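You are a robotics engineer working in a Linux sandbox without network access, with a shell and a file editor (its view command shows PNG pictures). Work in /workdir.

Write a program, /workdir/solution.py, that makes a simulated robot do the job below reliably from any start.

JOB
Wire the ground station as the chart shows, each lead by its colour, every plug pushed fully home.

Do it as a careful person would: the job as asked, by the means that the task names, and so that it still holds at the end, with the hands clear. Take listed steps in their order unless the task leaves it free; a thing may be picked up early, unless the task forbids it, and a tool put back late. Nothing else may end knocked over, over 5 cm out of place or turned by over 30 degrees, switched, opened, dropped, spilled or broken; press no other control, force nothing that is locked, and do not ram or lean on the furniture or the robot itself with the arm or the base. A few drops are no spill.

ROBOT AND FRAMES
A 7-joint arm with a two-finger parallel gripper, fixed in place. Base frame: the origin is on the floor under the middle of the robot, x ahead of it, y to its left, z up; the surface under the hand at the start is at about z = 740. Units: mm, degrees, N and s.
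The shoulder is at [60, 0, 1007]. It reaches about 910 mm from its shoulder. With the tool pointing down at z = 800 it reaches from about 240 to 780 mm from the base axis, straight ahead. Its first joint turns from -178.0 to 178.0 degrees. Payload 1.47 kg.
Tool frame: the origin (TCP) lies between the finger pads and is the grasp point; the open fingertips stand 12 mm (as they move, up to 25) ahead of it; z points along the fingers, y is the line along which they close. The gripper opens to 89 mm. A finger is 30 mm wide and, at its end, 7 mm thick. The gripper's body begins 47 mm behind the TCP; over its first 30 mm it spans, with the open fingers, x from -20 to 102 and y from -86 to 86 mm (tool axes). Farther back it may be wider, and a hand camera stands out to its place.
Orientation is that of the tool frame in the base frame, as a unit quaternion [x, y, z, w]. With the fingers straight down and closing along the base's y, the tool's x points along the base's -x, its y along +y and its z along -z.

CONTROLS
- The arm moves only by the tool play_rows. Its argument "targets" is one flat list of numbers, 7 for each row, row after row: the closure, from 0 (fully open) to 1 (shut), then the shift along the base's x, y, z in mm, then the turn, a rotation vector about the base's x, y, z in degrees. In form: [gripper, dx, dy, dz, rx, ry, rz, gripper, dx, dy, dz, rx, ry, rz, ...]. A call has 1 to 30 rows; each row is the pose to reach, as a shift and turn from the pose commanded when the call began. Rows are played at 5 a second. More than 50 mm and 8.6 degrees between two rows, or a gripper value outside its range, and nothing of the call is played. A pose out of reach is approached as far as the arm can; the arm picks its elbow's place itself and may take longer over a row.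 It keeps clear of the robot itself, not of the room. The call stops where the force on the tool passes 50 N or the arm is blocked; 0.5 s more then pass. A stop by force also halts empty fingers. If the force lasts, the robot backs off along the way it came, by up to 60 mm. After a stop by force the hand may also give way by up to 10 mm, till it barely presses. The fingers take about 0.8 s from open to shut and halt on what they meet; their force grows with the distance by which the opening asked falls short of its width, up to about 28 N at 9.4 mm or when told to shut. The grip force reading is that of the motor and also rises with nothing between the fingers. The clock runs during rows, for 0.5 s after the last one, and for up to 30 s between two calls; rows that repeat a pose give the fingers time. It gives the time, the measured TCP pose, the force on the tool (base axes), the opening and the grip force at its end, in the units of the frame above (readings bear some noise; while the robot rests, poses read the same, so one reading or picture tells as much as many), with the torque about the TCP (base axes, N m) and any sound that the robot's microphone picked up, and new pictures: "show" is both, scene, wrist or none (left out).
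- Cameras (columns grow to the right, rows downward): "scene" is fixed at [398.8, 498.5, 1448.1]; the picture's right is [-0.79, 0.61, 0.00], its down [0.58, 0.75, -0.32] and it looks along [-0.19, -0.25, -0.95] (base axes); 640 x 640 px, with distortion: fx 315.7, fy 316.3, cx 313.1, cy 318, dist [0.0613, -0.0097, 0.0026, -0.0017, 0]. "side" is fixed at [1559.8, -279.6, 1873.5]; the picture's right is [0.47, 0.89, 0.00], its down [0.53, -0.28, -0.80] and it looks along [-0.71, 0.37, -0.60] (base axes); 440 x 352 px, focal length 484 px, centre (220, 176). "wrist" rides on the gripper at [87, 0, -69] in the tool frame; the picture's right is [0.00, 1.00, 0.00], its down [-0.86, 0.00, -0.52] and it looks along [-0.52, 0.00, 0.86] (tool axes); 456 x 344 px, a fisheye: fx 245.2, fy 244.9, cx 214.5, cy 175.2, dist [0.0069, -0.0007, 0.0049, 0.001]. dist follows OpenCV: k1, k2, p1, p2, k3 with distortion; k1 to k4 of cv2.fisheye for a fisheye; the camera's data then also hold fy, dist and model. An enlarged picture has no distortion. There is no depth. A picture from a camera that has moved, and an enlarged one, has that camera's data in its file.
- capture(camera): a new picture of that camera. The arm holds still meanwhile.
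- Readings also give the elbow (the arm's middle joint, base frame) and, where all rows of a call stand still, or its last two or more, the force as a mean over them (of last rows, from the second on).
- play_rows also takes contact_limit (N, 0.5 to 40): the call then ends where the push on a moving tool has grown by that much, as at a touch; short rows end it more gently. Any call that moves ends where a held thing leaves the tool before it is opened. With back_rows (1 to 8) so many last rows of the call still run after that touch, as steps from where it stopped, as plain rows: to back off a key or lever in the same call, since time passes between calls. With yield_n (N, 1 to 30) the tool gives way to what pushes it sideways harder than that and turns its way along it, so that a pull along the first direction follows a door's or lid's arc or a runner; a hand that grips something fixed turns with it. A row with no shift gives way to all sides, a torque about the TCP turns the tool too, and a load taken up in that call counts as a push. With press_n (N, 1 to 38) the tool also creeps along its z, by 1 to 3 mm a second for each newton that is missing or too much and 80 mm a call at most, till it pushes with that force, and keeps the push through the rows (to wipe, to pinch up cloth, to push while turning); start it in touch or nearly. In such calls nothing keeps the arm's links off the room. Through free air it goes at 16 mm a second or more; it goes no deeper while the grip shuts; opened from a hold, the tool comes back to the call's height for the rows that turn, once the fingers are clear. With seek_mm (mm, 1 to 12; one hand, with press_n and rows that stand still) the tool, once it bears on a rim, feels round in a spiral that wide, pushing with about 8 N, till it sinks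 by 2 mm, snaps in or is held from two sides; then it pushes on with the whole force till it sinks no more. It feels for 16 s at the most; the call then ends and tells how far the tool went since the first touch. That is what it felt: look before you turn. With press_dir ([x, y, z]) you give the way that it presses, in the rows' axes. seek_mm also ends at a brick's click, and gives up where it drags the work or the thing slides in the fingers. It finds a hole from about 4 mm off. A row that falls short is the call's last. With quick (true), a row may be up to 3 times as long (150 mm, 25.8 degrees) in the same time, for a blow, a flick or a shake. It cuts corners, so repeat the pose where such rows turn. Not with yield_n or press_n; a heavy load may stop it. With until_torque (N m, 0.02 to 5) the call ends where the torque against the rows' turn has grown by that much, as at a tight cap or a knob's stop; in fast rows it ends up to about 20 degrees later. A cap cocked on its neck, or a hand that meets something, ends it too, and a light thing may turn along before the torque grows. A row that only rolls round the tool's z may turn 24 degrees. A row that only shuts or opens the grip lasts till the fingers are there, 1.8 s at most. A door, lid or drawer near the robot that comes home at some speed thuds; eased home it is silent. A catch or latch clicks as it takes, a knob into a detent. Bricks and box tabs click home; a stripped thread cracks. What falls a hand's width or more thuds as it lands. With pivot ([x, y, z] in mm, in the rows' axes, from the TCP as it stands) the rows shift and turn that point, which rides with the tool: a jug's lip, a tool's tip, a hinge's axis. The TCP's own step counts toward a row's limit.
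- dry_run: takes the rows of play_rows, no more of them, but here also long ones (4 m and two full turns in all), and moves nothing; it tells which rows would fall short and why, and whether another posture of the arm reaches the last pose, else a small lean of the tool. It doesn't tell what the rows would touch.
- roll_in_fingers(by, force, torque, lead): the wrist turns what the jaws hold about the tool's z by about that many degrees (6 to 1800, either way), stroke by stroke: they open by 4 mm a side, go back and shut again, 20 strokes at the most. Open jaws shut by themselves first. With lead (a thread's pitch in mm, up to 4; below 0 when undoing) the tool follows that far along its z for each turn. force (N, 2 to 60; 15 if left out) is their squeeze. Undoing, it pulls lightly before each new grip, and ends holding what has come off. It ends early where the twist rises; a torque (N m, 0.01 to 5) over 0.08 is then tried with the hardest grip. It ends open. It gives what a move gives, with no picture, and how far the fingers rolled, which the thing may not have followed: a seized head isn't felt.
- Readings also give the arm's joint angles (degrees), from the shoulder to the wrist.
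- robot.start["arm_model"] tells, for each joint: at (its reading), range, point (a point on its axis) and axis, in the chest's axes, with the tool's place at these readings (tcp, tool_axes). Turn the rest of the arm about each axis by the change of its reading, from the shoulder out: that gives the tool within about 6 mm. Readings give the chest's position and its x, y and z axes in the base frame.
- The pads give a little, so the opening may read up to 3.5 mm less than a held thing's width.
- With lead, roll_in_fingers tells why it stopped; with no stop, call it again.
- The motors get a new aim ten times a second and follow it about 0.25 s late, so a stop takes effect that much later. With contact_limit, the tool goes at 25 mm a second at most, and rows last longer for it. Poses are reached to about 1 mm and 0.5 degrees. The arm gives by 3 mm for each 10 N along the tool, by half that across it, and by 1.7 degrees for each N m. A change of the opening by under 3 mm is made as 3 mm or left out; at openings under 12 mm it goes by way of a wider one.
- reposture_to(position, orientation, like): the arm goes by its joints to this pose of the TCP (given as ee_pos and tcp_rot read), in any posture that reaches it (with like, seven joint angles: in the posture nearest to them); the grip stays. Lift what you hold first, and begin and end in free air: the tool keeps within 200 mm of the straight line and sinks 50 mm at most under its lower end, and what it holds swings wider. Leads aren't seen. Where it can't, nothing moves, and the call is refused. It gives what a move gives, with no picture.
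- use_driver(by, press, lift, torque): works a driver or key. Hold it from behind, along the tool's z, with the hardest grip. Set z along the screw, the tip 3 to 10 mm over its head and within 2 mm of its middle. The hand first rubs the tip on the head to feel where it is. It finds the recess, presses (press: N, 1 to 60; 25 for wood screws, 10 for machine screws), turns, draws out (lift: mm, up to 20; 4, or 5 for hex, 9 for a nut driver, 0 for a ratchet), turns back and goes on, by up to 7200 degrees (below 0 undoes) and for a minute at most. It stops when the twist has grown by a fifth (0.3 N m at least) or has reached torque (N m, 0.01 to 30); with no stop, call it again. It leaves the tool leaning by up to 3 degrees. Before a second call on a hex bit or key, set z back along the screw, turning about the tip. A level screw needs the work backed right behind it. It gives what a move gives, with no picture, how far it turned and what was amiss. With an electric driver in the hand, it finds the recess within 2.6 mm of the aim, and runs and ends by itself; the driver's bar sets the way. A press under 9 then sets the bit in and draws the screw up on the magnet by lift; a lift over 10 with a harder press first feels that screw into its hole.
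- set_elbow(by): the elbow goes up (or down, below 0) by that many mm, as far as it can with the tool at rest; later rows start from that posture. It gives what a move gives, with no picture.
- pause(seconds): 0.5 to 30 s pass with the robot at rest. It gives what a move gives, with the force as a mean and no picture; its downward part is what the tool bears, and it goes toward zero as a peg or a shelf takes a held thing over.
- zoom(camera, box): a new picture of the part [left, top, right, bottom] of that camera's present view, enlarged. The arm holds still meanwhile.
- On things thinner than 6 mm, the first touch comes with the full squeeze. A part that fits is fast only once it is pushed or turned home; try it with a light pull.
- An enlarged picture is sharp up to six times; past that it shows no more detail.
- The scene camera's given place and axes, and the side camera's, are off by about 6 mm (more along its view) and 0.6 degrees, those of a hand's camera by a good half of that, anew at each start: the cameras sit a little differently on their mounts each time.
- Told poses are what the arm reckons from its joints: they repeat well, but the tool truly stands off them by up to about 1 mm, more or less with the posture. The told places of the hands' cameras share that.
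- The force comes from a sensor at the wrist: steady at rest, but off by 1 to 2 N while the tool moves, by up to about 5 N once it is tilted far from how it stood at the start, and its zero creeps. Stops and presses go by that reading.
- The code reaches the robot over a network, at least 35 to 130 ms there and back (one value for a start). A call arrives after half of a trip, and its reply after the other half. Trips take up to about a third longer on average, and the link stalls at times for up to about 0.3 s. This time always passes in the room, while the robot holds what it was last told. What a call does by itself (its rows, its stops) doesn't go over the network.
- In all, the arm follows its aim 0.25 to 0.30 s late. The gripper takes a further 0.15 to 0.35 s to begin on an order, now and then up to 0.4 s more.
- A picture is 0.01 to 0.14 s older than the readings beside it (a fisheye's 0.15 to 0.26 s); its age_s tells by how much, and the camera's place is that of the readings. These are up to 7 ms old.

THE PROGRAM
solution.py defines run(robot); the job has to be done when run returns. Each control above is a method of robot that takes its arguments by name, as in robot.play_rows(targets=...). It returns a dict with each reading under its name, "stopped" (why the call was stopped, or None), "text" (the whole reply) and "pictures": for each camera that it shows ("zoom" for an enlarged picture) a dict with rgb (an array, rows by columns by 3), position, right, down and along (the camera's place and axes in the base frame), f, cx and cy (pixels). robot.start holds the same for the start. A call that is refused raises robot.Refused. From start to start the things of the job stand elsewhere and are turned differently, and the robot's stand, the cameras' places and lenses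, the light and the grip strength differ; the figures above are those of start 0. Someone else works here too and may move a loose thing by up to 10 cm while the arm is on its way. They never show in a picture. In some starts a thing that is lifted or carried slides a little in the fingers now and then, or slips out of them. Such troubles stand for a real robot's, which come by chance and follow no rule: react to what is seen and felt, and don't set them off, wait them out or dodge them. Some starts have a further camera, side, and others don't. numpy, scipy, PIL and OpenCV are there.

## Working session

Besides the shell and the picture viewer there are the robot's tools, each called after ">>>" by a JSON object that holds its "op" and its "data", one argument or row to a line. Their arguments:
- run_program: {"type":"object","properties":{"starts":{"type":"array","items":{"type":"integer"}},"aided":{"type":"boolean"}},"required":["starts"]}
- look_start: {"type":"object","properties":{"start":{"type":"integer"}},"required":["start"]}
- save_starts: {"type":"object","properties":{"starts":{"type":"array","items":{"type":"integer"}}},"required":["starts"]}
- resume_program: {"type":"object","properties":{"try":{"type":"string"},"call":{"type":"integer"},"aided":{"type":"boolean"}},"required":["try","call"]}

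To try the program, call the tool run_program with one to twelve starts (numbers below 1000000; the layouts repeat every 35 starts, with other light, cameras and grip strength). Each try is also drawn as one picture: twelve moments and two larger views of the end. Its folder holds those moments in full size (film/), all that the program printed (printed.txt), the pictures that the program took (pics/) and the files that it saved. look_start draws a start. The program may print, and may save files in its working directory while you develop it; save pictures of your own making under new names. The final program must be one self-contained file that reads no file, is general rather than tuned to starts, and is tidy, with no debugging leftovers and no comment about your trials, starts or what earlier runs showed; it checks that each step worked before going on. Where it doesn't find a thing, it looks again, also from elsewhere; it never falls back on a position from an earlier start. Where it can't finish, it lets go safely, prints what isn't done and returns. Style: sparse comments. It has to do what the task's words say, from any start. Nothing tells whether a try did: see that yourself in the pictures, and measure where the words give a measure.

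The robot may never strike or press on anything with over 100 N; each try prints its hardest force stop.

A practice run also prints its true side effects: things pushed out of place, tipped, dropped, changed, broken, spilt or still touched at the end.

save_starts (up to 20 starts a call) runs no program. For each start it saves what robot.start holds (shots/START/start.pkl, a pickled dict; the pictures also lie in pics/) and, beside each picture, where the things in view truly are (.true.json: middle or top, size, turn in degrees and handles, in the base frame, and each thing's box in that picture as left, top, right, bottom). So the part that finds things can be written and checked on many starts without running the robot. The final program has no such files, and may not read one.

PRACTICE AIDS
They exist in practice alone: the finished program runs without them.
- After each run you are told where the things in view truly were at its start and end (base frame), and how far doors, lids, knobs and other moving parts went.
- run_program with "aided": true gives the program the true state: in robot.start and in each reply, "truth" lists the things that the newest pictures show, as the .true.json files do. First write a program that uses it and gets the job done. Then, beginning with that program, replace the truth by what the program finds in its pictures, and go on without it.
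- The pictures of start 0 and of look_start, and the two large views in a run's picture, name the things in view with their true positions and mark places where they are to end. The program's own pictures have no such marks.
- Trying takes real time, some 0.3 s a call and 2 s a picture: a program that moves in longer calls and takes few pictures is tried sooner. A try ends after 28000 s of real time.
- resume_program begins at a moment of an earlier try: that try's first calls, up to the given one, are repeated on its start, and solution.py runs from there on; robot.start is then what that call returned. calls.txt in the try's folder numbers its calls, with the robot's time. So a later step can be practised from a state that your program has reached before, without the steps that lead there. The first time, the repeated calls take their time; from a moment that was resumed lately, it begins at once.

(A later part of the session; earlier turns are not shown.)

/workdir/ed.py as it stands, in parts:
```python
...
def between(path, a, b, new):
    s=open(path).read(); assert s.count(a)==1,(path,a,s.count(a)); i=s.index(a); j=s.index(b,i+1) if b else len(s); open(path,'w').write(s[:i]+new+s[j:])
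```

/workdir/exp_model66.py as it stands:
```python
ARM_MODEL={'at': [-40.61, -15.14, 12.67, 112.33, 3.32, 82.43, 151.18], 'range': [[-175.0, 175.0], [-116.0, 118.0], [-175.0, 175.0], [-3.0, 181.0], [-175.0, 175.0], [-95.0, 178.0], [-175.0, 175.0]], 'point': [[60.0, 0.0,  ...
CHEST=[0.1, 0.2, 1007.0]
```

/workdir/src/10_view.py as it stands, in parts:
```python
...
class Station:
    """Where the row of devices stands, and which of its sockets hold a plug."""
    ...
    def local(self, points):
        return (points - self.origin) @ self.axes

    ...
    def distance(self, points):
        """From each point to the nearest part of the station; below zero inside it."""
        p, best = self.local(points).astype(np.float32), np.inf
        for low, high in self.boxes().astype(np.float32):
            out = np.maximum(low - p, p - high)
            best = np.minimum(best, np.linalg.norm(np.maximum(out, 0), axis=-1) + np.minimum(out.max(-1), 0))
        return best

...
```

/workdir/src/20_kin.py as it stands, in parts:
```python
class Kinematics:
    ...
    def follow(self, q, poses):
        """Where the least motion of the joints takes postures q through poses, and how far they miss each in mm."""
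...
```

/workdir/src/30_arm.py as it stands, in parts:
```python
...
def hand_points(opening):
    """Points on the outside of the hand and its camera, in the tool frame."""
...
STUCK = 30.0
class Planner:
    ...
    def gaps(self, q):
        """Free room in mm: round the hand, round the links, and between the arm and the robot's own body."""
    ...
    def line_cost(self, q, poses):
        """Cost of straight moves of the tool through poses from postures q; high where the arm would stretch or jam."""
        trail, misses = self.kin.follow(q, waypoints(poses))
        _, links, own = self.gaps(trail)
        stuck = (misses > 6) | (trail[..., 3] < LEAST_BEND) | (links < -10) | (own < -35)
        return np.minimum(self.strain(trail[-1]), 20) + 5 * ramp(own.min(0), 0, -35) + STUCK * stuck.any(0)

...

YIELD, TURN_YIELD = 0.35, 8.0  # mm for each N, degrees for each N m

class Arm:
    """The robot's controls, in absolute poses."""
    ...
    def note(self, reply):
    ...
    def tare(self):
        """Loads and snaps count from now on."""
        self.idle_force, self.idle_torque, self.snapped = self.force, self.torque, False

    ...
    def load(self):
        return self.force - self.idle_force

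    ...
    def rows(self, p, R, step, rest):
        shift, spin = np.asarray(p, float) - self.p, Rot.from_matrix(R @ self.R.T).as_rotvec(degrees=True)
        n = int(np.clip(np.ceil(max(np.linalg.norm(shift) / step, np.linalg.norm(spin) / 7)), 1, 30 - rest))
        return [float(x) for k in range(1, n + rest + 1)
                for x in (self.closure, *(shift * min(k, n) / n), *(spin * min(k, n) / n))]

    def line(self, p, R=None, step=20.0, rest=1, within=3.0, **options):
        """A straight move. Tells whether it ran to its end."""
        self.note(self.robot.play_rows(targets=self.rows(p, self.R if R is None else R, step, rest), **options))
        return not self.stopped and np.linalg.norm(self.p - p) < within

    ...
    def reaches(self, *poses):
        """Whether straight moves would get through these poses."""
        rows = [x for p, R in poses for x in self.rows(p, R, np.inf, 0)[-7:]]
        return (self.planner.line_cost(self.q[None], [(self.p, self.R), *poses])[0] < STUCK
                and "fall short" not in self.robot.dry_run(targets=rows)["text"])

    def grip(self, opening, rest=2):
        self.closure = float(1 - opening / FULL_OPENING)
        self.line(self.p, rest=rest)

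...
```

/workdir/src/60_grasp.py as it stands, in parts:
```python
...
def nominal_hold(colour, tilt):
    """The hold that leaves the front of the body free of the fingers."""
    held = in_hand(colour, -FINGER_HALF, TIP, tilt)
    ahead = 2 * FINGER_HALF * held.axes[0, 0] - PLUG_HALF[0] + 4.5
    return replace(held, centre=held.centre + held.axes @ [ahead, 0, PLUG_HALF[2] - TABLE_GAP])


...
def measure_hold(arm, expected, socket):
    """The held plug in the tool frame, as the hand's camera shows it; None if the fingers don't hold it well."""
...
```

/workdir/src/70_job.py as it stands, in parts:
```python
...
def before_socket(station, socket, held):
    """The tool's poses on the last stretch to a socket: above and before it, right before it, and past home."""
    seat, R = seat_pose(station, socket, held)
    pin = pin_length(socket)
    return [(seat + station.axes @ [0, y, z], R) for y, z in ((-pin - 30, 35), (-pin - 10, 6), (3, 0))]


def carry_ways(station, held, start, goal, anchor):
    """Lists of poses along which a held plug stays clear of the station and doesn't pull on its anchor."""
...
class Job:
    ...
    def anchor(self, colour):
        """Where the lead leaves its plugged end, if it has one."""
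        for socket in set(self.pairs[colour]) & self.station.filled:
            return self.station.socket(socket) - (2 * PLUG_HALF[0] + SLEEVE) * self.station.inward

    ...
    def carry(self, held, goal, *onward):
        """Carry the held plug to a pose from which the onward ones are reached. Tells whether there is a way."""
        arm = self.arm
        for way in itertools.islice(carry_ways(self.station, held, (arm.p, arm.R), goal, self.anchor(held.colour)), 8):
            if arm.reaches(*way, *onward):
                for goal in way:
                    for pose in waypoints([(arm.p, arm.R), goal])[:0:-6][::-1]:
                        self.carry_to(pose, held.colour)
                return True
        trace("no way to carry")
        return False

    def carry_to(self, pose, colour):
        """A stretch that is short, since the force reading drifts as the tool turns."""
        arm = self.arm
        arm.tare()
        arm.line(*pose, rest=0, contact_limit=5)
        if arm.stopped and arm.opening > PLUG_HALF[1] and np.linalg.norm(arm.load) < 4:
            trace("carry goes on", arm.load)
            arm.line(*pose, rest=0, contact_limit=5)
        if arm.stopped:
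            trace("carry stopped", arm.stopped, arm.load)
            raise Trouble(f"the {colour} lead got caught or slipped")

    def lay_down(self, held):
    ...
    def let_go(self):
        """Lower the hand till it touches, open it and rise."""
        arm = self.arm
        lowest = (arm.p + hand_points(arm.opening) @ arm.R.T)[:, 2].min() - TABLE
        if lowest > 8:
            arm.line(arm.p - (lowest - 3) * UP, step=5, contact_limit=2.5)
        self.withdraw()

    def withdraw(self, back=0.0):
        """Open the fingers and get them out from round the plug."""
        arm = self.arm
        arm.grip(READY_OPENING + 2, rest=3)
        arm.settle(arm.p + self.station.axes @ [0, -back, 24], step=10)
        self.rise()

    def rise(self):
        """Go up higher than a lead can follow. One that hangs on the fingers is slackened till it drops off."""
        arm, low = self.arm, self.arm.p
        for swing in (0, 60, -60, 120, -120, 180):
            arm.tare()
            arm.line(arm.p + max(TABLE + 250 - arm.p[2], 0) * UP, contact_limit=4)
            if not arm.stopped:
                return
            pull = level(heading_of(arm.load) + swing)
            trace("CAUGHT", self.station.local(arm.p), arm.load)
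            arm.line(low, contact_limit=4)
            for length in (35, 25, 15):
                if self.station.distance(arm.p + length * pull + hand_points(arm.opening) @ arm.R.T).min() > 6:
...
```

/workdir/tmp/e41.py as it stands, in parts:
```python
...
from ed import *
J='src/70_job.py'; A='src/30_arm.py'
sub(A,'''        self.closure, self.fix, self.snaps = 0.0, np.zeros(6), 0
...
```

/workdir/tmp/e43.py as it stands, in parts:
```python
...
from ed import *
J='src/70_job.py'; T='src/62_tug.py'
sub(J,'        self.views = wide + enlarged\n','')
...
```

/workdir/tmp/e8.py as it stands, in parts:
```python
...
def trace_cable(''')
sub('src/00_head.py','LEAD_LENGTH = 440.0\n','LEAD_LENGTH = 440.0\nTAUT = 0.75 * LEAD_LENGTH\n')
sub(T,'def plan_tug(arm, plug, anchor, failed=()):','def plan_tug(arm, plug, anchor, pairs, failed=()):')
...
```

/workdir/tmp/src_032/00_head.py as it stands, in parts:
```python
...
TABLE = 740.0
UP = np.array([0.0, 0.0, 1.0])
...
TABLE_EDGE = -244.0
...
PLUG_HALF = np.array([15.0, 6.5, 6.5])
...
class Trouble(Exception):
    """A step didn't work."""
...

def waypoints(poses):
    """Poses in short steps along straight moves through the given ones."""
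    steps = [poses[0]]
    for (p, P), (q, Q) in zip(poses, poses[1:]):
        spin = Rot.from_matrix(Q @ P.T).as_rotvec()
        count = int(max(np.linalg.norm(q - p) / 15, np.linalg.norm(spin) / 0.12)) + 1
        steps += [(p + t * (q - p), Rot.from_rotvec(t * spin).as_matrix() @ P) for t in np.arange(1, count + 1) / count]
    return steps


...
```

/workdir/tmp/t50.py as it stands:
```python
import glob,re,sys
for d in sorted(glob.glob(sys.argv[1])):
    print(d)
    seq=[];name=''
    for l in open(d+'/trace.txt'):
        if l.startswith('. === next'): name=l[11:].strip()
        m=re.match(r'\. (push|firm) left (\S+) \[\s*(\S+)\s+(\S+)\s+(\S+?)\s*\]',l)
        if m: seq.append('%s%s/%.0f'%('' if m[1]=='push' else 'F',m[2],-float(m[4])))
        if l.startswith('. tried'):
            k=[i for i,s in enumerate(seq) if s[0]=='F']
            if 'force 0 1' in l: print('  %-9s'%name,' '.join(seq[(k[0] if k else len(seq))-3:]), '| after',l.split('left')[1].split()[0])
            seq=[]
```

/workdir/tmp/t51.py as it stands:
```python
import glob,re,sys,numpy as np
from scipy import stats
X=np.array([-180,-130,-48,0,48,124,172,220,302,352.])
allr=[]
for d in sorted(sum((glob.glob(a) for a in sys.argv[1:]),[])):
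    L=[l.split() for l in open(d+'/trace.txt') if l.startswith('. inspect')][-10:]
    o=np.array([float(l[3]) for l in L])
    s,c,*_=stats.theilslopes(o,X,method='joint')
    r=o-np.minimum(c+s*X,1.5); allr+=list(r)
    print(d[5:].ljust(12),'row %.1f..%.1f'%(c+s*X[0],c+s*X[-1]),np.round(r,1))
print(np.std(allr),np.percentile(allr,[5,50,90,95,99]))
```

```bash
cd /workdir && python3 rs.py runs/035*; python3 tmp/t51.py 'runs/035*'; python3 tmp/t50.py 'runs/035_start1[04][62]'; grep -h "reseat\|HEARD" runs/035*/trace.txt
```

```text
== runs/035_start106 15
#186 purple 7 (47,0,0,0,0) c13.0/0.96 tug(5,([-0,-62]),([43,-90])) t-0.14 o2.8 TUG
#217 purple 7 (10,0,0,0,4) c2.2/0.22 t-0.32 o13.7 !fingers didn't shut on what 
#241 purple 7 (19,0,-12,0,4) c3.9/0.32 tug(2,([108,-178.]),([159,11.])) t-0.34 o3.1 TUG
#423 red 3 (0,0,180,22,0) c4.8/0.0 tug(1,([167,-186]),([-79,8])) t-0.34 o2.8 TUG
#602 blue 6 (37,0,0,0,0) c7.4/1.61 tug(6,([67.,-140]),([-105,57])) t-0.04 o3.1 TUG
#632 blue 6 (10,0,0,0,4) c3.2/0.47 t0.18 o13.2 IN real 1301 s, cpu 64 s, sim 1057 s
== runs/035_start113 16
#36 blue 2 (10,-8,12,0,0) c1.6/0.0 t7.34 !something is in way of finge
#252 purple 9 (47,0,0,0,0) c0.1/0.0 hover pos t-0.02 o13.2 !purple lead got caught or sl
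#339 yellow 5 (10,0,0,0,4) c9.8/0.36 tug(5,([211,-185]),([-29,74])) t1.96 o3.3 TUG
#369 yellow 5 (10,0,0,0,4) c1.9/0.15 t-0.22 o14.7 !fingers didn't shut on what 
#495 purple 9 (37,0,0,22,0) c5.0/0.0 tug(10,([197,-84]),([-177.,-33.])) t-0.09 o13.2 laid[,368,-125,6]
#579 purple 7 (0,0,180,22,0) c4.8/0.0 tug(1,([-0,-119]),([59,6])) t0.06 o2.7 TUG
#661 red 3 (10,0,0,0,4) c2.6/0.32 t0.38 o13.2 IN reseat 4 -0.09 [-0.7 -3.8  0.2] 13 real 1327 s, cpu 67 s, sim 1122 s
== runs/035_start131 12
#132 red 0 (28,0,0,0,0) c0.2/0.0 t0.19 o12.9 NOT AT ST no way to no way to no way to no way to no way to no way to no way to laid[-241,-125,6]
#228 purple 7 (19,-14,-12,12,0) c6.5/0.0 tug(9,([163,-101]),([115,-31])) t-0.13 o14.7 laid[,-45,-135,6]
#560 blue 2 (10,0,0,0,0) c0.0/0.0 t0.38 o12.9 IN real 1143 s, cpu 48 s, sim 952 s
== runs/035_start142 11
#338 red 3 (10,0,0,0,0) c0.0/0.0 tug(3,([117,-184.]),([-220.,1])) t0.16 o3.2 TUG
#515 blue 2 (10,0,0,0,0) c0.0/0.0 t-0.02 o13.2 IN real 1178 s, cpu 45 s, sim 878 s
== runs/035_start145 11
#87 orange 4 (0,8,180,22,0) c8.8/0.9 tug(13,([175,-99]),([198,-26])) t-0.38 o12.9 laid[-79,-95,6]
#513 red 3 (10,0,0,0,0) c0.0/0.0 t0.08 o13.3 IN real 1152 s, cpu 43 s, sim 888 s
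== runs/035_start150 12
#342 orange 4 (0,-14,0,0,0) c5.3/0.0 notug t4.44 o0.7 !fingers didn't shut on what  CAUGHT [-62.5 -46.7  36.1] [  0.7 
#411 orange 8 (0,20,0,12,0) c5.9/0.0 tug(10,([80,-66]),([-92,-39.])) t-0.6 o14.8 laid[,345,-135,6]
#544 blue 2 (10,0,0,0,0) c0.0/0.0 t0.28 o13.1 IN real 1137 s, cpu 53 s, sim 888 s
035_start106 row -0.1..1.1 [ 0.2  0.2 -0.4 -0.4 -0.3 -0.1  0.2  0.1  0.1 -0.2]
035_start113 row 0.3..-0.2 [ 0.   0.  -0.2 -0.1 -0.  -0.1  0.   0.   0.  -0.2]
035_start131 row -0.9..-0.6 [-0.   0.  -0.   0.1  0.  -0.1 -0.   0.1 -0.1  0. ]
035_start142 row -1.3..-0.8 [ 0.2  0.4 -0.1 -0.2 -0.   0.  -0.2 -0.1  0.2  0.4]
035_start145 row -0.7..-0.9 [ 0.  -0.  -0.   0.   0.  -0.4 -0.  -0.1  0.   0.1]
035_start150 row -0.3..-0.3 [ 0.1  0.1 -0.2 -0.2 -0.1 -0.4 -0.2  0.1  0.   0.2]
0.17156961489632994 [-3.50049669e-01  6.93889390e-18  2.00000000e-01  2.47873134e-01
  3.68455224e-01]
runs/035_start106
  yellow 1  4.1/17 3.3/20 -0.8/19 F-0.9/23 F-0.9/26 | after -0.5
  yellow 5  4.3/10 3.6/13 0.1/12 F-0.6/14 F-0.7/20 | after -0.7
  purple 9  3.5/12 2.8/16 -0.5/15 F-0.5/20 F-0.6/23 | after -0.4
  purple 7  5.1/11 4.5/13 0.9/12 F0.3/15 F0.4/19 | after 0.5
  orange 4  4.7/12 3.8/15 -0.1/11 F-0.2/17 F-0.1/22 | after -0.0
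  red 0     4.2/18 3.9/22 0.2/18 F0.2/24 F-0.1/29 | after -0.1
  red 3     4.6/9 1.8/8 0.0/11 F0.1/18 F-0.0/20 | after 0.2
  orange 8  4.2/13 2.3/15 0.1/15 F-0.5/19 F-0.7/23 | after -0.5
  blue 2    4.4/18 3.9/20 0.4/18 F0.4/24 F0.3/29 | after 0.5
  blue 6    5.0/13 4.5/16 0.1/14 F0.0/18 F-0.1/22 | after 0.3
runs/035_start142
  yellow 1  4.7/18 2.4/16 0.5/19 F0.4/23 F0.6/29 | after 0.9
  yellow 5  5.0/19 4.5/22 0.4/20 F0.3/25 F0.2/30 | after 0.4
  orange 4  4.5/11 2.4/12 0.6/12 F0.4/17 F0.3/23 | after 0.2
  orange 8  5.2/14 4.6/17 0.8/16 F0.7/21 F0.6/25 | after 0.5
  purple 9  4.5/12 1.9/11 0.4/13 F0.5/17 F0.5/22 | after 0.4
  purple 7  4.4/13 2.6/14 0.5/14 F0.3/19 | after 0.3
  red 3     4.7/13 2.5/14 0.3/15 F0.2/20 | after 0.3
  red 0     4.2/15 1.4/15 -0.1/18 F-0.3/24 | after -0.3
  blue 6    5.1/10 4.2/13 1.3/12 F0.4/14 F0.5/21 | after 0.4
  blue 2    4.7/14 2.8/15 -0.1/14 F-0.1/20 | after 0.1
. reseat 4 -0.09 [-0.7 -3.8  0.2] 13.2 False
. HEARD 165 thud
```

```bash
cd /workdir && awk '/survey #132/,/survey #1[7-9][0-9]/' runs/035_start131/trace.txt | grep -v option | cut -c1-210
```

```text
. survey #132 [1, 5] 8
. === next red 0
   #133 203s rp [-194.7 -149.   156. ] [ -78  -61   48  159   47   84 -153] dq 5   
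   #135 pic
. close [-0.4  0.9  0. ] ((28, 0, 0, 0, 0), 0.2, 'clutter', 0.0, 'bite', 83)
. hover costs [1.8 1.8 1.8] [0.1 0.2 0.1]
   #136 206s rp [-253.8 -151.9   95. ] [ -65  -40   43  168   55   72 -146] dq 4   
   #139 pic
. refine [ 0.3 -0.1  0. ] 0.0
   #140 209s rows [-254.4 -151.5   77.9] [0.6, 0.1, 0.3] 18.9 [ -66  -36   45  169   57   67 -148]  
   #141 211s rows [-253.7 -151.9   47.9] [0.7, -0.3, 0.4] 18.9 [ -68  -28   50  170   62   58 -152]  
   #142 214s rows [-253.5 -151.8   29.3] [0.8, 0.0, 0.5] 18.9 [ -69  -21   54  170   63   51 -154] stopped in row 12: touch 
. touch 0.19
   #143 215s rows [-253.7 -152.    30.2] [0.7, -0.2, 0.0] 18.9 [ -70  -20   53  169   63   51 -154]  
   #144 218s rows [-253.7 -151.9   30.2] [0.48, -0.14, 0.18] 12.9 [ -70  -20   53  169   63   51 -154]  
. opening 12.9
   #145 221s rows [-253.8 -152.6   75. ] [0.7, -0.1, -0.1] 12.9 [ -66  -36   46  169   58   67 -149]  
   #146 pic
. hold [-0.5 -0.9 -0.5] [-0.4  0.1  0.   0.1] raw [-0.8 -0.3 -0.1 -0.1]
   #148 223s rows [-253.2 -152.2  115.3] [0.6, -0.2, -0.1] 12.9 [ -64  -44   39  167   52   76 -144]  
   #149 226s rows [-216.7 -110.7  114.4] [0.6, 0.0, 0.1] 13.2 [ -70  -54   46  172   72   70 -116]  
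   #150 227s rows [-216.1 -109.5  114.6] [0.6, 0.1, -0.1] 13.2 [ -70  -54   47  172   72   70 -115]  
   #151 228s rows [-216.  -109.6  114.6] [0.7, 0.2, 0.0] 12.9 [ -70  -54   47  172   72   70 -115]  
   #152 pic
. hold [-0.5 -0.8 -0. ] [-0.5  0.1 -0.   0.1] raw [-0.9 -0.3 -0.2 -0.1]
   #153 229s rows [-216.  -109.6  114.6] [0.5, -0.1, -0.3] 12.9 [ -70  -54   47  172   72   70 -115]  
   #154 230s rows [-216.  -109.6  114.6] [0.4, 0.1, -0.1] 12.9 [ -70  -54   47  172   72   70 -115]  
   #155 230s rows [-216.  -109.6  114.6] [0.4, 0.0, -0.1] 12.9 [ -70  -54   47  172   72   70 -115]  
. NOT AT START [-66.2  35.9  49.7]
   #156 237s rows [-215.9  -45.8  113.9] [0.5, -0.3, 0.0] 12.9 [ -77  -42   59  161   77   62 -115]  
   #157 239s rows [-217.1  -66.1  144. ] [0.6, -0.2, 0.1] 12.9 [ -72  -50   49  163   71   69 -111]  
. no way to carry
. no way to carry
. no way to carry
. no way to carry
. no way to carry
. no way to carry
. no way to carry
   dry would fall short: row 3 (row 3: the arm would meet the robot's body; short by 37.0 mm and 0.0 degrees; another posture of the arm reaches the last pose)
   #160 242s rows [-216.7  -90.9  159.3] [1.0, 0.0, -0.2] 12.9 [ -73  -59   44  165   68   78 -111]  
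   #161 246s rows [-231.8 -160.9  158.3] [0.9, 0.1, -0.2] 12.9 [ -72  -81   34  176   60   94 -110]  
   #162 246s rows [-231.2 -159.8  156.2] [0.8, 0.0, -0.4] 12.9 [ -72  -80   34  176   60   94 -110]  
   #163 247s rows [-231.2 -159.9  156.3] [0.7, -0.2, -0.2] 12.9 [ -72  -80   34  176   60   94 -110]  
. lay down at [-241.  -125.     6.5]
   #164 248s rows [-231.2 -159.9  156.3] [0.8, 0.1, -0.1] 12.9 [ -72  -80   34  176   60   94 -110]  
   #165 250s rows [-231.2 -159.8  156.3] [0.64, -0.03, -0.1] 21.9 [ -72  -80   34  176   60   94 -110]  thud
. HEARD 165 thud
   #166 252s rows [-231.5 -160.   180.4] [0.6, -0.5, 0.3] 21.9 [ -74  -80   30  172   56   97 -109]  
   #167 255s rows [-231.5 -160.3  250. ] [0.7, -0.3, -0.2] 21.9 [ -77  -77   22  162   48  103 -106]  
   #168 257s rp [-150.3 -185.5  270.3] [-81 -75  22 156  36  92 -71] dq 2   
   #170 pic
   #171 pic
   #172 pic
   #173 262s rp [ 289.6 -185.4  269.8] [-109   22   41   90    0   68  -71] dq 3   
   #175 pic
   #176 pic
   #177 pic
. survey #177 [1, 5] 8
```

```bash
cd /workdir && for k in "NOT AT START" "HEARD" "no way to carry" "robot's body"; do echo "== $k"; grep -c "$k" runs/0[123]*/trace.txt | grep -v ":0" | sed 's/runs.//;s/.trace.txt//' | tr '\n' ' '; echo; done; ls runs/0[123]*/trace.txt | wc -l; grep -h "HEARD" runs/0[23]*/trace.txt; grep -n "def suited_tilts" -B22 -A75 src/60_grasp.py | cut -d- -f2- | cut -c1-170
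```

```text
== NOT AT START
015_start22:11 015_start3:1 015_start34:1 015_start4:1 015_start5:14 019_start29:6 019_start33:1 035_start131:1 
== HEARD
015_start4:1 019_start29:10 035_start131:1 
== no way to carry
015_start22:1 015_start3:8 016_start22:3 018_start24:2 018_start28:1 019_start15:11 019_start33:10 022_start50:2 032_start38:3 035_start131:7 
== robot's body
022_start50:2 035_start131:1 
73
. HEARD 165 thud
        return ((np.abs(side[..., 0]) < FINGER_HALF) & (side[..., 2] < TIP)).sum()

    def clutter(self):
        """The area of other leads that would get under the fingers or between them, in square centimetres."""
        plug, half = self.plug, np.ptp(self.span) / 2 + 1
        others = plug.view.others(plug.colour)
        ground = lying(plug.colour, *self.middle[:2], plug.heading + self.style.skew)
        across = np.arange(-self.opening / 2 - 7, self.opening / 2 + 7.5)
        seen = [plug.view.sample(others, ground.patch(np.arange(-half, half), across, height)) for height in (-4, 4)]
        area = (np.mean(seen, 0) * (1 + ramp(np.abs(across), 12, 8))[:, None]).sum() / 100
        on_top = plug.view.sample(others, plug.patch(np.arange(-28, 20), (-1, 0, 1), 5)).mean(0).sum()
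        return area * (ramp(on_top, 0, 2.5).clip(0.2) if self.style.rise else 1)

    def strikes(self, points):
        """Whether any of the points would get under the fingers or between them."""
        x, y, z = ((points - self.p - np.multiply.outer([0, 6], self.up)[:, None]) @ self.R).T
        return ((np.abs(x) < FINGER_HALF + 1) & (np.abs(y) < self.opening / 2 + 7.5) & (z < TIP)).any()

    def room(self, station):
        return station.distance(self.hand + np.multiply.outer([0, 20, 45], self.up)[:, None]).min()


109:def suited_tilts(station, socket):
    return [tilt for tilt in TILTS if fits(station, socket, nominal_hold("", tilt), 6)] or TILTS[-1:]


def plan_grasp(arm, plug, socket, neighbours, failed=()):
    """The best way to take a plug, or None. Its cost is what it takes over and above the plainest way."""
    station, best = arm.planner.station, None
    suited = suited_tilts(station, socket)
    tops = np.reshape([point for other in neighbours for point in other.top()], (-1, 3))
    costs = [style.cost - suited[0] / 30 + 4 * (style.rough or style.tilt not in suited)
             + 3 * sum(np.abs(np.subtract(style, other)) @ [1, 1, 1, 1, 4] < 15 for other in failed)
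             for style in STYLES]
    for cost, style in sorted(zip(costs, STYLES)):
        if best and cost >= best.cost:
            break
        grasp = Grasp(plug, style)
        bite = grasp.bite()
        room = grasp.room(station) if bite > 15 else 0
        if room < 3:
            continue
        cost += ramp(room, 8, 3) + 3 * ramp(bite, 50, 15) + 4 * min(grasp.clutter(), 2.5) + 7 * grasp.strikes(tops)
        if best and cost >= best.cost:
            continue
        strains = [arm.planner.postures(p, grasp.R, 4)[1] for p in (grasp.p, grasp.hover)]
        if all(map(len, strains)):
            grasp.cost = cost + max(s[0] for s in strains) / 3
            best = min(best or grasp, grasp, key=lambda g: g.cost)
    return best


def hold_marks(view, held, pin_radius, roll):
    """Picture rows of a held plug's front, the foot of its pin, its back and the end of its sleeve."""
    body = view.project(held.centre + BODY @ (held.axes @ turn([1, 0, 0], roll)).T)[:, 1]
    half = PLUG_HALF[0]
    points = np.array([[half, 0, pin_radius], [-half, 0, 4.2], [-half - SLEEVE, 0, 2.5]])
    pin, collar, tail = view.project(held.centre + points @ held.axes.T)[:, 1]
    return np.array([body.min(), max(pin, body.min()), min(collar, body.max()), tail])


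def seen_marks(view, expected):
    """The same rows as the picture shows them, NaN where it doesn't."""
    along, across = np.arange(45, -50, -0.05), np.arange(-9, 9.1, 0.25)
    grid = expected.patch(along, across)
    image, rows = view.sample(view.colours[expected.colour], grid), view.project(grid[len(across) // 2])[:, 1]
    middle = np.average(across, weights=image[:, np.abs(along) < 14].sum(1) + 1e-6)
    profiles = ndimage.median_filter([image.sum(0) / 16, image[np.abs(across - middle) < 1.1].mean(0)], (1, 9)) > 0.5
    runs = [[s[0] for s in ndimage.find_objects(ndimage.label(profile)[0])] for profile in profiles]
    body = max(runs[1], key=lambda run: run.stop - run.start, default=None)
    if body is None or body.stop - body.start < 300 or body.stop == len(along):
        return np.full(4, np.nan)
    front = [rows[run.start] for run in runs[0] if body.start - 300 < run.start <= body.start + 20 < run.stop]
    tail = [rows[run.start] for run in runs[1] if 60 < run.start - body.stop < 320 and run.stop - run.start > 40]
    return np.array([(front + [np.nan])[0], rows[body.start], rows[body.stop], (tail + [np.nan])[0]])


def measure_hold(arm, expected, socket):
    """The held plug in the tool frame, as the hand's camera shows it; None if the fingers don't hold it well."""
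    if not 2 * PLUG_HALF[1] - 0.7 < arm.opening < PLUG_DIAGONAL + 0.3:
        return None
    roll = np.degrees(np.arcsin(min(arm.opening / PLUG_DIAGONAL, 1))) - 45
    frame = expected.centre + corners((-34, -14, -8), (28, 14, 8)) @ expected.axes.T
    view = arm.in_tool_frame(arm.look(arm.p + frame @ arm.R.T))
    seen, radius = seen_marks(view, expected), 1.4 if is_av(socket) else 2.35
    valid, scale = np.isfinite(seen), view.scale(expected.centre)
    if valid.sum() < 2:
        return None

    def pose(x):
        return replace(expected, centre=expected.centre + expected.axes @ [x[0], 0, x[1]],
                       axes=expected.axes @ turn([0, -1, 0], x[2]))

    def misses(x):
        return (hold_marks(view, pose(x), radius, roll) - seen)[valid] * scale

    x = least_squares(lambda x: np.r_[misses(x) / 0.22, x / [3, 1, 3]], np.zeros(3), loss="soft_l1",
                      bounds=([-25, -12, -40], [25, 12, 40])).x
```

```bash
cd /workdir && sed -n '145,150p' runs/035_start131/calls.txt; python3 - <<'E'
import pickle
import sys; sys.path.insert(0,'.')
L=pickle.load(open('runs/035_start131/log.pkl','rb'))
for t,k in L:
    if t=='pic' and k['n'] in (146,152): print(k['n'],k['fix'].round(3).tolist(),k['station'],k['p'],k['R'].round(2).tolist())
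E
grep -n "def seat_pose" -A22 src/60_grasp.py | cut -d- -f2-; grep -n "^TILTS" -A14 src/60_grasp.py | cut -d- -f2-; grep -n "def fits" -A12 src/60_grasp.py | cut -d- -f2-
```

```text
145 220.6 s play_rows
146 220.7 s zoom
147 220.9 s dry_run
148 223.1 s play_rows
149 226.0 s play_rows
150 226.9 s play_rows
146 [4.772, -0.394, -2.498, -0.097, 0.101, -0.048] (np.float64(439.6228521307614), np.float64(-259.71520794626537), np.float64(0.11868012716625466), {1, 5}) [286.5  -6.2 815. ] [[0.12, 0.99, 0.07], [0.87, -0.14, 0.47], [0.47, -0.0, -0.88]]
152 [4.772, -0.394, -2.498, -0.097, 0.101, -0.048] (np.float64(439.6228521307614), np.float64(-259.71520794626537), np.float64(0.11868012716625466), {1, 5}) [329.6 -43.9 854.6] [[0.67, 0.64, 0.36], [0.57, -0.77, 0.3], [0.47, 0.0, -0.88]]
18:def seat_pose(station, socket, held):
    """The tool's pose at which the held plug is home."""
    R = turn(UP, station.facing) @ held.axes.T
    return station.socket(socket) - PLUG_HALF[0] * station.inward - R @ held.centre, R


def fits(station, socket, held, margin):
    """Whether the hand stays off the devices while it pushes this plug home."""
    p, R = seat_pose(station, socket, held)
    hand = hand_points(READY_OPENING)
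    room = station.distance(p + hand @ R.T)
    return room.min() > min(margin, 2.5) and room[hand[:, 2] < -20].min() > margin


class Style(NamedTuple):
    """How the fingers take a plug: leaning back or sideways, askew, shifted along it, raised above cables."""
    tilt: float
    roll: float
    skew: float
    shift: float
    rise: float

    @property
1:TILTS = (10, 19, 28, 37, 47)
TIP, FINGER_HALF, TABLE_GAP = finger_tip(13.0), 15.0, 1.0
HOVER = 65.0


def in_hand(colour, x, z, tilt, y=0.0):
    """A held plug in the tool frame: it is level when the hand leans back by tilt."""
    return Plug(colour, np.array([x, y, z]), tool_axes(0, tilt).T)


def nominal_hold(colour, tilt):
    """The hold that leaves the front of the body free of the fingers."""
    held = in_hand(colour, -FINGER_HALF, TIP, tilt)
    ahead = 2 * FINGER_HALF * held.axes[0, 0] - PLUG_HALF[0] + 4.5
    return replace(held, centre=held.centre + held.axes @ [ahead, 0, PLUG_HALF[2] - TABLE_GAP])
24:def fits(station, socket, held, margin):
    """Whether the hand stays off the devices while it pushes this plug home."""
    p, R = seat_pose(station, socket, held)
    hand = hand_points(READY_OPENING)
    room = station.distance(p + hand @ R.T)
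    return room.min() > min(margin, 2.5) and room[hand[:, 2] < -20].min() > margin


class Style(NamedTuple):
    """How the fingers take a plug: leaning back or sideways, askew, shifted along it, raised above cables."""
    tilt: float
    roll: float
    skew: float
```

```bash
cd /workdir && cat > exp6.py <<'E'
def trace(*a): pass
def keep(*a, **k): pass
def setup(robot):
    np.set_printoptions(precision=1, suppress=True, linewidth=200)
    start = dict(robot.start)
    first = robot.capture(camera="wrist")
    start["pictures"] = first["pictures"]
    start["arm_model"] = ARM_MODEL; start["chest position"] = CHEST
    class Fake:
        def __getattr__(s, n):
            def call(**kw):
                r = s.last = getattr(robot, n)(**kw)
                return r
            return call
    fake = Fake(); fake.start = start; fake.Refused = robot.Refused
    arm = Arm(fake); arm.closure = 1.0
    arm.fix = np.array([4.772, -0.394, -2.498, -0.097, 0.101, -0.048])
    st = arm.planner.station = Station(439.62, -259.72, 0.119); st.filled = {1, 5}
    return fake, arm, st
def run(robot):
    fake, arm, st = setup(robot)
    job = Job(arm, st, {"red": [0, 3]})
    held = measure_hold(arm, nominal_hold("red", 28), 0)
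    last = before_socket(st, 0, held)
    def dry(poses):
        rows = [x for p, R in poses for x in arm.rows(p, R, np.inf, 0)[-7:]]
        return robot.dry_run(targets=rows)["text"][:260].replace("\n", " ")
    for way in itertools.islice(carry_ways(st, held, (arm.p, arm.R), last[0], None), 5):
        pts = waypoints([(arm.p, arm.R), *way, *last[1:]])
        trail, miss = arm.planner.kin.follow(arm.q[None], pts)
        print([st.local(p).round() for p, _ in way], len(pts), "own", arm.planner.gaps(trail)[2].min().round(), trail[-1, 0])
        print("  long", dry([*way, *last[1:]]))
        print("  short", dry(pts[1:][-30:]))
    way = next(carry_ways(st, held, (arm.p, arm.R), last[0], None))
    def show(tag):
        t = fake.last["text"]
        print(tag, st.local(arm.p), arm.q, "own", arm.planner.gaps(arm.q)[2].round(), [l[:250] for l in t.split("\n") if "short" in l or "body" in l], list(fake.last) if tag == 'x' else '')
    for goal in way:
        for pose in waypoints([(arm.p, arm.R), goal])[:0:-6][::-1]:
            job.carry_to(pose, "red"); show("carry")
    print("  now", dry(last))
    for by in (30, -60):
        arm.note(robot.set_elbow(by=by)); print("elbow", by, arm.q, dry(last))
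    arm.line(*last[0]); show("x")
E
./build.sh exp_model66.py exp6.py; sed -n 40,90p src/20_kin.py
```

```text
1885 solution.py
        ok = (np.abs(bend) < 1) & (np.abs(sine) < 1)
        q4, q7, R6, v, w, first = q4[ok], q7[ok], R6[ok], v[ok], w[ok], np.arcsin(sine[ok])
        found = []
        for q5 in (first, np.pi - first):
            q6 = np.arctan2(v[:, 0] * np.cos(q5), v[:, 2]) - np.arctan2(w[:, 0], w[:, 2])
            R3 = R6 @ rot_y(-q6) @ rot_z(-q5) @ rot_y(-q4)
            for s in (1, -1):
                found.append(np.column_stack([
                    np.arctan2(s * R3[:, 1, 2], s * R3[:, 0, 2]), s * np.arccos(np.clip(R3[:, 2, 2], -1, 1)),
                    np.arctan2(s * R3[:, 2, 1], -s * R3[:, 2, 0]), q4, q5, q6, q7]))
        q = np.degrees(np.vstack(found))
        q[:, 4:6] = (q[:, 4:6] + 180) % 360 - 180
        return q[((q > self.limits[:, 0]) & (q < self.limits[:, 1])).all(1)]

    def follow(self, q, poses):
        """Where the least motion of the joints takes postures q through poses, and how far they miss each in mm."""
        trail, misses = [], []
        for p, R in poses:
            for _ in range(3):
                _, _, tcp, axes = self.forward(q[:, None] + 0.1 * np.eye(8, 7, -1))
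                spin = Rot.from_matrix((R @ np.swapaxes(axes, -1, -2)).reshape(-1, 3, 3)).as_rotvec(degrees=True)
                miss = np.concatenate([p - tcp, 3 * spin.reshape(tcp.shape)], -1)
                slopes = 10 * (miss[:, :1] - miss[:, 1:])
                damped = np.swapaxes(slopes, 1, 2) @ slopes + 0.05 * np.eye(6)
                step = slopes @ np.linalg.solve(damped, miss[:, 0, :, None])
                q = np.clip(q + np.clip(step[..., 0], -12, 12), *self.limits.T)
            trail.append(q)
            misses.append(np.linalg.norm(miss[:, 0], axis=-1))
        return np.array(trail), np.array(misses)
```

>>> {"op": "resume_program", "data": {
  "try": "035_start131",
  "call": 145
}}

```text
start 131: the program ran to its end; ended at 232 s after 22 calls; force stops 0; side effects: gs red lead a is still touched; picture: runs/036_start131/film.png
truly, at the start (base frame, mm): red lead middle [258.0, -232.0, 743.0]; red plug middle [289.0, 8.0, 746.0], turned -8.0 degrees; red plug middle [240.0, -474.0, 746.0], turned 174.0 degrees; yellow lead middle [279.0, -408.0, 743.0]; yellow plug middle [279.0, -163.0, 746.0], turned 0.0 degrees; yellow plug middle [280.0, -653.0, 746.0], turned -180.0 degrees; blue lead middle [337.0, -223.0, 743.0]; blue plug middle [359.0, 19.0, 746.0], turned -5.0 degrees; blue plug middle [314.0, -464.0, 746.0], turned 175.0 degrees; orange lead middle [370.0, -472.0, 743.0]; orange plug middle [384.0, -231.0, 746.0], turned -12.0 degrees; orange plug middle [388.0, -713.0, 746.0], turned -174.0 degrees; purple lead middle [397.0, -223.0, 743.0]; purple plug middle [405.0, 22.0, 746.0], turned -2.0 degrees; purple plug middle [390.0, -468.0, 746.0], turned 178.0 degrees
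truly, at the end (base frame, mm): red lead middle [257.0, -228.0, 765.0]; red plug middle [341.0, -36.0, 831.0], turned -51.0 degrees; red plug middle [240.0, -462.0, 746.0], turned 175.0 degrees; yellow lead middle [312.0, -257.0, 757.0]; yellow plug middle [427.0, -130.0, 780.0], turned -90.0 degrees; yellow plug middle [427.0, -384.0, 780.0], turned -90.0 degrees; blue lead middle [337.0, -223.0, 743.0]; blue plug middle [359.0, 19.0, 746.0], turned -5.0 degrees; blue plug middle [314.0, -464.0, 746.0], turned 175.0 degrees; orange lead middle [370.0, -472.0, 743.0]; orange plug middle [384.0, -231.0, 746.0], turned -12.0 degrees; orange plug middle [388.0, -713.0, 746.0], turned -174.0 degrees; purple lead middle [397.0, -223.0, 743.0]; purple plug middle [405.0, 22.0, 746.0], turned -2.0 degrees; purple plug middle [390.0, -468.0, 746.0], turned 178.0 degrees
w is in reach
[array([-254., -152.,  145.]), array([-180.,  -70.,  145.]), array([-180.,  -70.,  100.])] 27 own -13.0 [-85.9 -54.2  84.5 162.3 106.4  50.3 -85.3]
  long every row is in reach
  short every row is in reach
[array([-254., -152.,  115.]), array([-180., -125.,  115.]), array([-180.,  -70.,  100.])] 25 own -25.0 [-85.9 -53.7  84.4 162.2 106.3  49.8 -85.4]
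  long every row is in reach
  short would fall short: row 12 (row 12: the arm would meet the robot's body; short by 5.0 mm and 5.0 degrees; another posture of the arm reaches the last pose)
[array([-254., -152.,  145.]), array([-180.,  -95.,  145.]), array([-180.,  -70.,  100.])] 27 own -13.0 [-86.2 -57.4  84.8 162.5 107.   53.2 -84.4]
  long every row is in reach
  short every row is in reach
carry [-253.5 -152.5  114.9] [ -63.9  -43.7   38.7  166.8   52.    76.3 -144.2] own -3.0 [] 
carry [-216.8 -110.2  115.1] [ -69.6  -53.9   46.4  171.2   71.7   69.9 -115.8] own 6.0 [] 
carry [-215.  -109.   114.6] [ -69.4  -54.3   46.6  171.5   72.5   69.3 -114.2] own 5.0 ["out of reach, approached as far as the arm can: row 1 (row 1: the arm would meet the robot's body; short by 7.0 mm and 5.0 degrees)"] 
carry [-214.9 -108.9  114.7] [ -69.4  -54.3   46.6  171.5   72.5   69.3 -114.2] own 5.0 ["out of reach, approached as far as the arm can: row 1 (row 1: the arm would meet the robot's body; short by 9.0 mm and 6.0 degrees)"] 
  now would fall short: row 1, 2, 3 (row 1: the arm would meet the robot's body; short by 55.0 mm and 39.0 degrees; another posture of the arm reaches the last pose)
elbow 30 [ -69.4  -54.3   46.6  171.5   72.5   69.3 -114.2] would fall short: row 1, 2, 3 (row 1: the arm would meet the robot's body; short by 55.0 mm and 39.0 degrees; another posture of the arm reaches the last pose)
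elbow -60 [ -69.4  -54.3   46.6  171.5   72.5   69.3 -114.2] would fall short: row 1, 2, 3 (row 1: the arm would meet the robot's body; short by 55.0 mm and 39.0 degrees; another posture of the arm reaches the last pose)
x [-214.9 -108.9  114.7] [ -69.4  -54.3   46.6  171.5   72.5   69.3 -114.2] own 5.0 ["out of reach, approached as far as the arm can: row 1 (row 1: the arm would meet the robot's body; short by 9.0 mm and 6.0 degrees)"] ['stopped', 'text', 'clock', 'ee_pos', 'tcp_rot', 'wrist_force', 'wrist_torque', 'opening', 'grasp_force', 'joint angles', 'elbow', 'out of reach, approached as far as the arm can', "joints allow a turn about the tool's z of", 'chest position', 'chest axes', 'pictures']
```

```bash
cd /workdir && cp -r src tmp/src_035 && cat ed.py && cat > tmp/e45.py <<'E'
import sys; sys.path.insert(0,'/workdir')
def sub(f,a,b):
    s=open(f).read(); assert s.count(a)==1,(f,a,s.count(a)); open(f,'w').write(s.replace(a,b))
sub('src/00_head.py','''def waypoints(poses):
    """Poses in short steps along straight moves through the given ones."""''','''def waypoints(poses, stride=1.0):
    """Poses in short steps along straight moves through the given ones."""''')
sub('src/00_head.py','''count = int(max(np.linalg.norm(q - p) / 15, np.linalg.norm(spin) / 0.12)) + 1''',
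'''count = int(max(np.linalg.norm(q - p) / 15, np.linalg.norm(spin) / 0.12) / stride) + 1''')
sub('src/30_arm.py','''        """Whether straight moves would get through these poses."""
        rows = [x for p, R in poses for x in self.rows(p, R, np.inf, 0)[-7:]]
        return (self.planner.line_cost(self.q[None], [(self.p, self.R), *poses])[0] < STUCK
''','''        """Whether straight moves would get through these poses. A dry run has to be given the steps between, too."""
        way = [(self.p, self.R), *poses]
        steps = waypoints(way, max(len(waypoints(way)) / (MOST_ROWS - len(poses)), 1))[1:]
        rows = [x for p, R in steps for x in self.rows(p, R, np.inf, 0)[-7:]]
        return (self.planner.line_cost(self.q[None], way)[0] < STUCK
''')
sub('src/30_arm.py','''np.linalg.norm(spin) / 7)), 1, 30 - rest))''','''np.linalg.norm(spin) / 7)), 1, MOST_ROWS - rest))''')
sub('src/30_arm.py','''YIELD, TURN_YIELD = 0.35''','''MOST_ROWS = 30
YIELD, TURN_YIELD = 0.35''')
sub('src/70_job.py','''        """Carry the held plug to a pose from which the onward ones are reached. Tells whether there is a way."""
        arm = self.arm
        for way in itertools.islice(carry_ways(self.station, held, (arm.p, arm.R), goal, self.anchor(held.colour)), 8):
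            if arm.reaches(*way, *onward):
                for goal in way:
                    for pose in waypoints([(arm.p, arm.R), goal])[:0:-6][::-1]:
                        self.carry_to(pose, held.colour)
                return True
''','''        """Carry the held plug to a pose from which the onward ones are reached. Tells whether it got there."""
        arm = self.arm
        for way in itertools.islice(carry_ways(self.station, held, (arm.p, arm.R), goal, self.anchor(held.colour)), 8):
            if arm.reaches(*way, *onward):
                return all(self.carry_to(pose, held.colour)
                           for corner in way for pose in waypoints([(arm.p, arm.R), corner])[:0:-6][::-1])
''')
sub('src/70_job.py','''        """A stretch that is short, since the force reading drifts as the tool turns."""
        arm = self.arm
        arm.tare()
        arm.line(*pose, rest=0, contact_limit=5)
        if arm.stopped and arm.opening > PLUG_HALF[1] and np.linalg.norm(arm.load) < 4:
            trace("carry goes on", arm.load)
            arm.line(*pose, rest=0, contact_limit=5)
        if arm.stopped:
            trace("carry stopped", arm.stopped, arm.load)
            raise Trouble(f"the {colour} lead got caught or slipped")
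''','''        """A stretch that is short, since the force reading drifts as the tool turns. Tells whether it got there."""
        arm = self.arm
        arm.tare()
        arm.line(*pose, rest=0, contact_limit=5)
        if arm.stopped and arm.opening > PLUG_HALF[1] and np.linalg.norm(arm.load) < 4:
            trace("carry goes on", arm.load)
            arm.line(*pose, rest=0, contact_limit=5)
        if arm.stopped:
            trace("carry stopped", arm.stopped, arm.load)
            raise Trouble(f"the {colour} lead got caught or slipped")
        trace("carry miss", np.linalg.norm(arm.p - pose[0]))
        return np.linalg.norm(arm.p - pose[0]) < 10
''')
sub('src/70_job.py','''        """Lower the hand till it touches, open it and rise."""
        arm = self.arm
        lowest = (arm.p + hand_points(arm.opening) @ arm.R.T)[:, 2].min() - TABLE
        if lowest > 8:
            arm.line(arm.p - (lowest - 3) * UP, step=5, contact_limit=2.5)
        self.withdraw()
''','''        """Lower the hand till it touches, open it and rise."""
        arm = self.arm
        if np.linalg.norm(self.low_point(arm.p, arm.R) - arm.p) > 5:
            self.make_room()
            arm.line(self.low_point(arm.p, arm.R), step=5, contact_limit=2.5)
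        self.withdraw()

    def low_point(self, p, R):
        """The place under p at which the hand is just above the table."""
        return p - ((p + hand_points(self.arm.opening) @ R.T)[:, 2].min() - TABLE - 3) * UP

    def make_room(self):
        """If the arm can't go down where it stands, draw the hand aside or set it upright so that it can."""
        arm, station = self.arm, self.station
        if arm.reaches((self.low_point(arm.p, arm.R), arm.R)):
            return
        upright = Rot.align_vectors([-UP], [arm.R[:, 2]])[0].as_matrix() @ arm.R
        for x, y, R in itertools.product((0, -50, 50, -100, 100), (0, -30, 30), (arm.R, upright)):
            p = arm.p + station.axes @ [x, y, 0]
            way = [(p, R), (self.low_point(p, R), R)]
            hand = np.array([q + arm.planner.hand @ Q.T for q, Q in waypoints([(arm.p, arm.R), *way])])
            if station.local(p)[1] > TABLE_EDGE + 40 and station.distance(hand).min() > 6 and arm.reaches(*way):
                trace("MAKE ROOM", x, y, R is upright)
                arm.line(p, R, contact_limit=5)
                return
''')
E
python3 tmp/e45.py && cat > exp7.py <<'E'
def trace(*a): print('.',*a)
def run(robot):
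    fake, arm, st = setup(robot)
    job = Job(arm, st, {"red": [0, 3]})
    print(st.local(arm.p), arm.q, arm.opening)
    job.make_room()
    print(st.local(arm.p), arm.q)
    arm.line(job.low_point(arm.p, arm.R), step=5, contact_limit=2.5)
    print(st.local(arm.p), arm.q, arm.stopped)
    arm.grip(22, rest=3); print(fake.last.get("heard"))
    job.withdraw(); print(st.local(arm.p), fake.last.get("heard"))
E
./build.sh exp_model66.py exp6.py exp7.py
```

```text
def sub(path, old, new):
    s=open(path).read(); assert s.count(old)==1,(path,old,s.count(old)); open(path,'w').write(s.replace(old,new))
def between(path, a, b, new):
    s=open(path).read(); assert s.count(a)==1,(path,a,s.count(a)); i=s.index(a); j=s.index(b,i+1) if b else len(s); open(path,'w').write(s[:i]+new+s[j:])
1920 solution.py
```

>>> {"op": "resume_program", "data": {
  "try": "035_start131",
  "call": 163
}}

```text
start 131: the program ran to its end; ended at 269 s after 19 calls; force stops 0; side effects: none; picture: runs/037_start131/film.png
truly, at the start (base frame, mm): red lead middle [258.0, -232.0, 743.0]; red plug middle [289.0, 8.0, 746.0], turned -8.0 degrees; red plug middle [240.0, -474.0, 746.0], turned 174.0 degrees; yellow lead middle [279.0, -408.0, 743.0]; yellow plug middle [279.0, -163.0, 746.0], turned 0.0 degrees; yellow plug middle [280.0, -653.0, 746.0], turned -180.0 degrees; blue lead middle [337.0, -223.0, 743.0]; blue plug middle [359.0, 19.0, 746.0], turned -5.0 degrees; blue plug middle [314.0, -464.0, 746.0], turned 175.0 degrees; orange lead middle [370.0, -472.0, 743.0]; orange plug middle [384.0, -231.0, 746.0], turned -12.0 degrees; orange plug middle [388.0, -713.0, 746.0], turned -174.0 degrees; purple lead middle [397.0, -223.0, 743.0]; purple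 plug middle [405.0, 22.0, 746.0], turned -2.0 degrees; purple plug middle [390.0, -468.0, 746.0], turned 178.0 degrees
truly, at the end (base frame, mm): red lead middle [203.0, -244.0, 740.0]; red plug middle [313.0, -66.0, 746.0], turned -62.0 degrees; red plug middle [248.0, -463.0, 746.0], turned -154.0 degrees; yellow lead middle [312.0, -257.0, 757.0]; yellow plug middle [427.0, -130.0, 780.0], turned -90.0 degrees; yellow plug middle [427.0, -384.0, 780.0], turned -90.0 degrees; blue lead middle [337.0, -223.0, 743.0]; blue plug middle [359.0, 19.0, 746.0], turned -5.0 degrees; blue plug middle [314.0, -464.0, 746.0], turned 175.0 degrees; orange lead middle [370.0, -472.0, 743.0]; orange plug middle [384.0, -231.0, 746.0], turned -12.0 degrees; orange plug middle [388.0, -713.0, 746.0], turned -174.0 degrees; purple lead middle [397.0, -223.0, 743.0]; purple plug middle [405.0, 22.0, 746.0], turned -2.0 degrees; purple plug middle [390.0, -468.0, 746.0], turned 178.0 degrees
[-231.6 -160.2  156.4] [ -72.   -80.5   34.1  175.7   59.9   93.7 -110. ] 12.9
. MAKE ROOM 50 30 True
[-181.1 -129.5  156.3] [ -82.5  -71.8   56.5  157.5   52.6   84.8 -103.8]
[-181.6 -130.3   71.8] [-75.2 -50.6  67.8 165.2  58.   57.2 -98.8] None
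None
[-181.6 -130.7  250. ] None
```

```bash
cd /workdir && cat > tmp/e46.py <<'E'
import sys; sys.path.insert(0,'/workdir')
from ed import *
between('src/70_job.py','    def let_go(self):','    def withdraw(self','''    def let_go(self):
        """Lower the hand till it touches, open it and rise."""
        for _ in range(4):
            if self.lower():
                break
            self.make_room()
        self.withdraw()

    def low_point(self, p, R):
        """The place under p at which the hand is just above the table."""
        return p - max((p + hand_points(self.arm.opening) @ R.T)[:, 2].min() - TABLE - 3, 0) * UP

    def lower(self):
        """Tells whether the hand got down to the table or to something on it."""
        arm, low = self.arm, self.low_point(self.arm.p, self.arm.R)
        return arm.p[2] < low[2] + 5 or arm.line(low, step=5, within=10, contact_limit=2.5) or bool(arm.stopped)

    def make_room(self):
        """Draw the hand aside, or set it upright, so that the arm can go down."""
        arm, station = self.arm, self.station
        upright = Rot.align_vectors([-UP], [arm.R[:, 2]])[0].as_matrix() @ arm.R
        for x, y, R in itertools.product((-50, 50, 0, -100, 100), (0, -30, 30), (arm.R, upright)):
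            p = arm.p + station.axes @ [x, y, 10]
            way = [(p, R), (self.low_point(p, R), R)]
            hand = np.array([q + arm.planner.hand @ Q.T for q, Q in waypoints([(arm.p, arm.R), *way])])
            if station.local(p)[1] > TABLE_EDGE + 40 and station.distance(hand).min() > 6 and arm.reaches(*way):
                trace("MAKE ROOM", x, y, R is upright)
                arm.line(p, R, contact_limit=5)
                return

''')
E
python3 tmp/e46.py && cat > exp7.py <<'E'
def trace(*a): print('.',*a)
def run(robot):
    fake, arm, st = setup(robot)
    job = Job(arm, st, {"red": [0, 3]})
    line = arm.line
    def spy(*a, **k):
        r = line(*a, **k)
        print(r, st.local(arm.p), arm.q, arm.opening, arm.stopped, fake.last.get("heard"), str(fake.last.get('out of reach, approached as far as the arm can'))[:120])
        return r
    arm.line = spy
    job.let_go()
E
./build.sh exp_model66.py exp6.py exp7.py
```

```text
1923 solution.py
```

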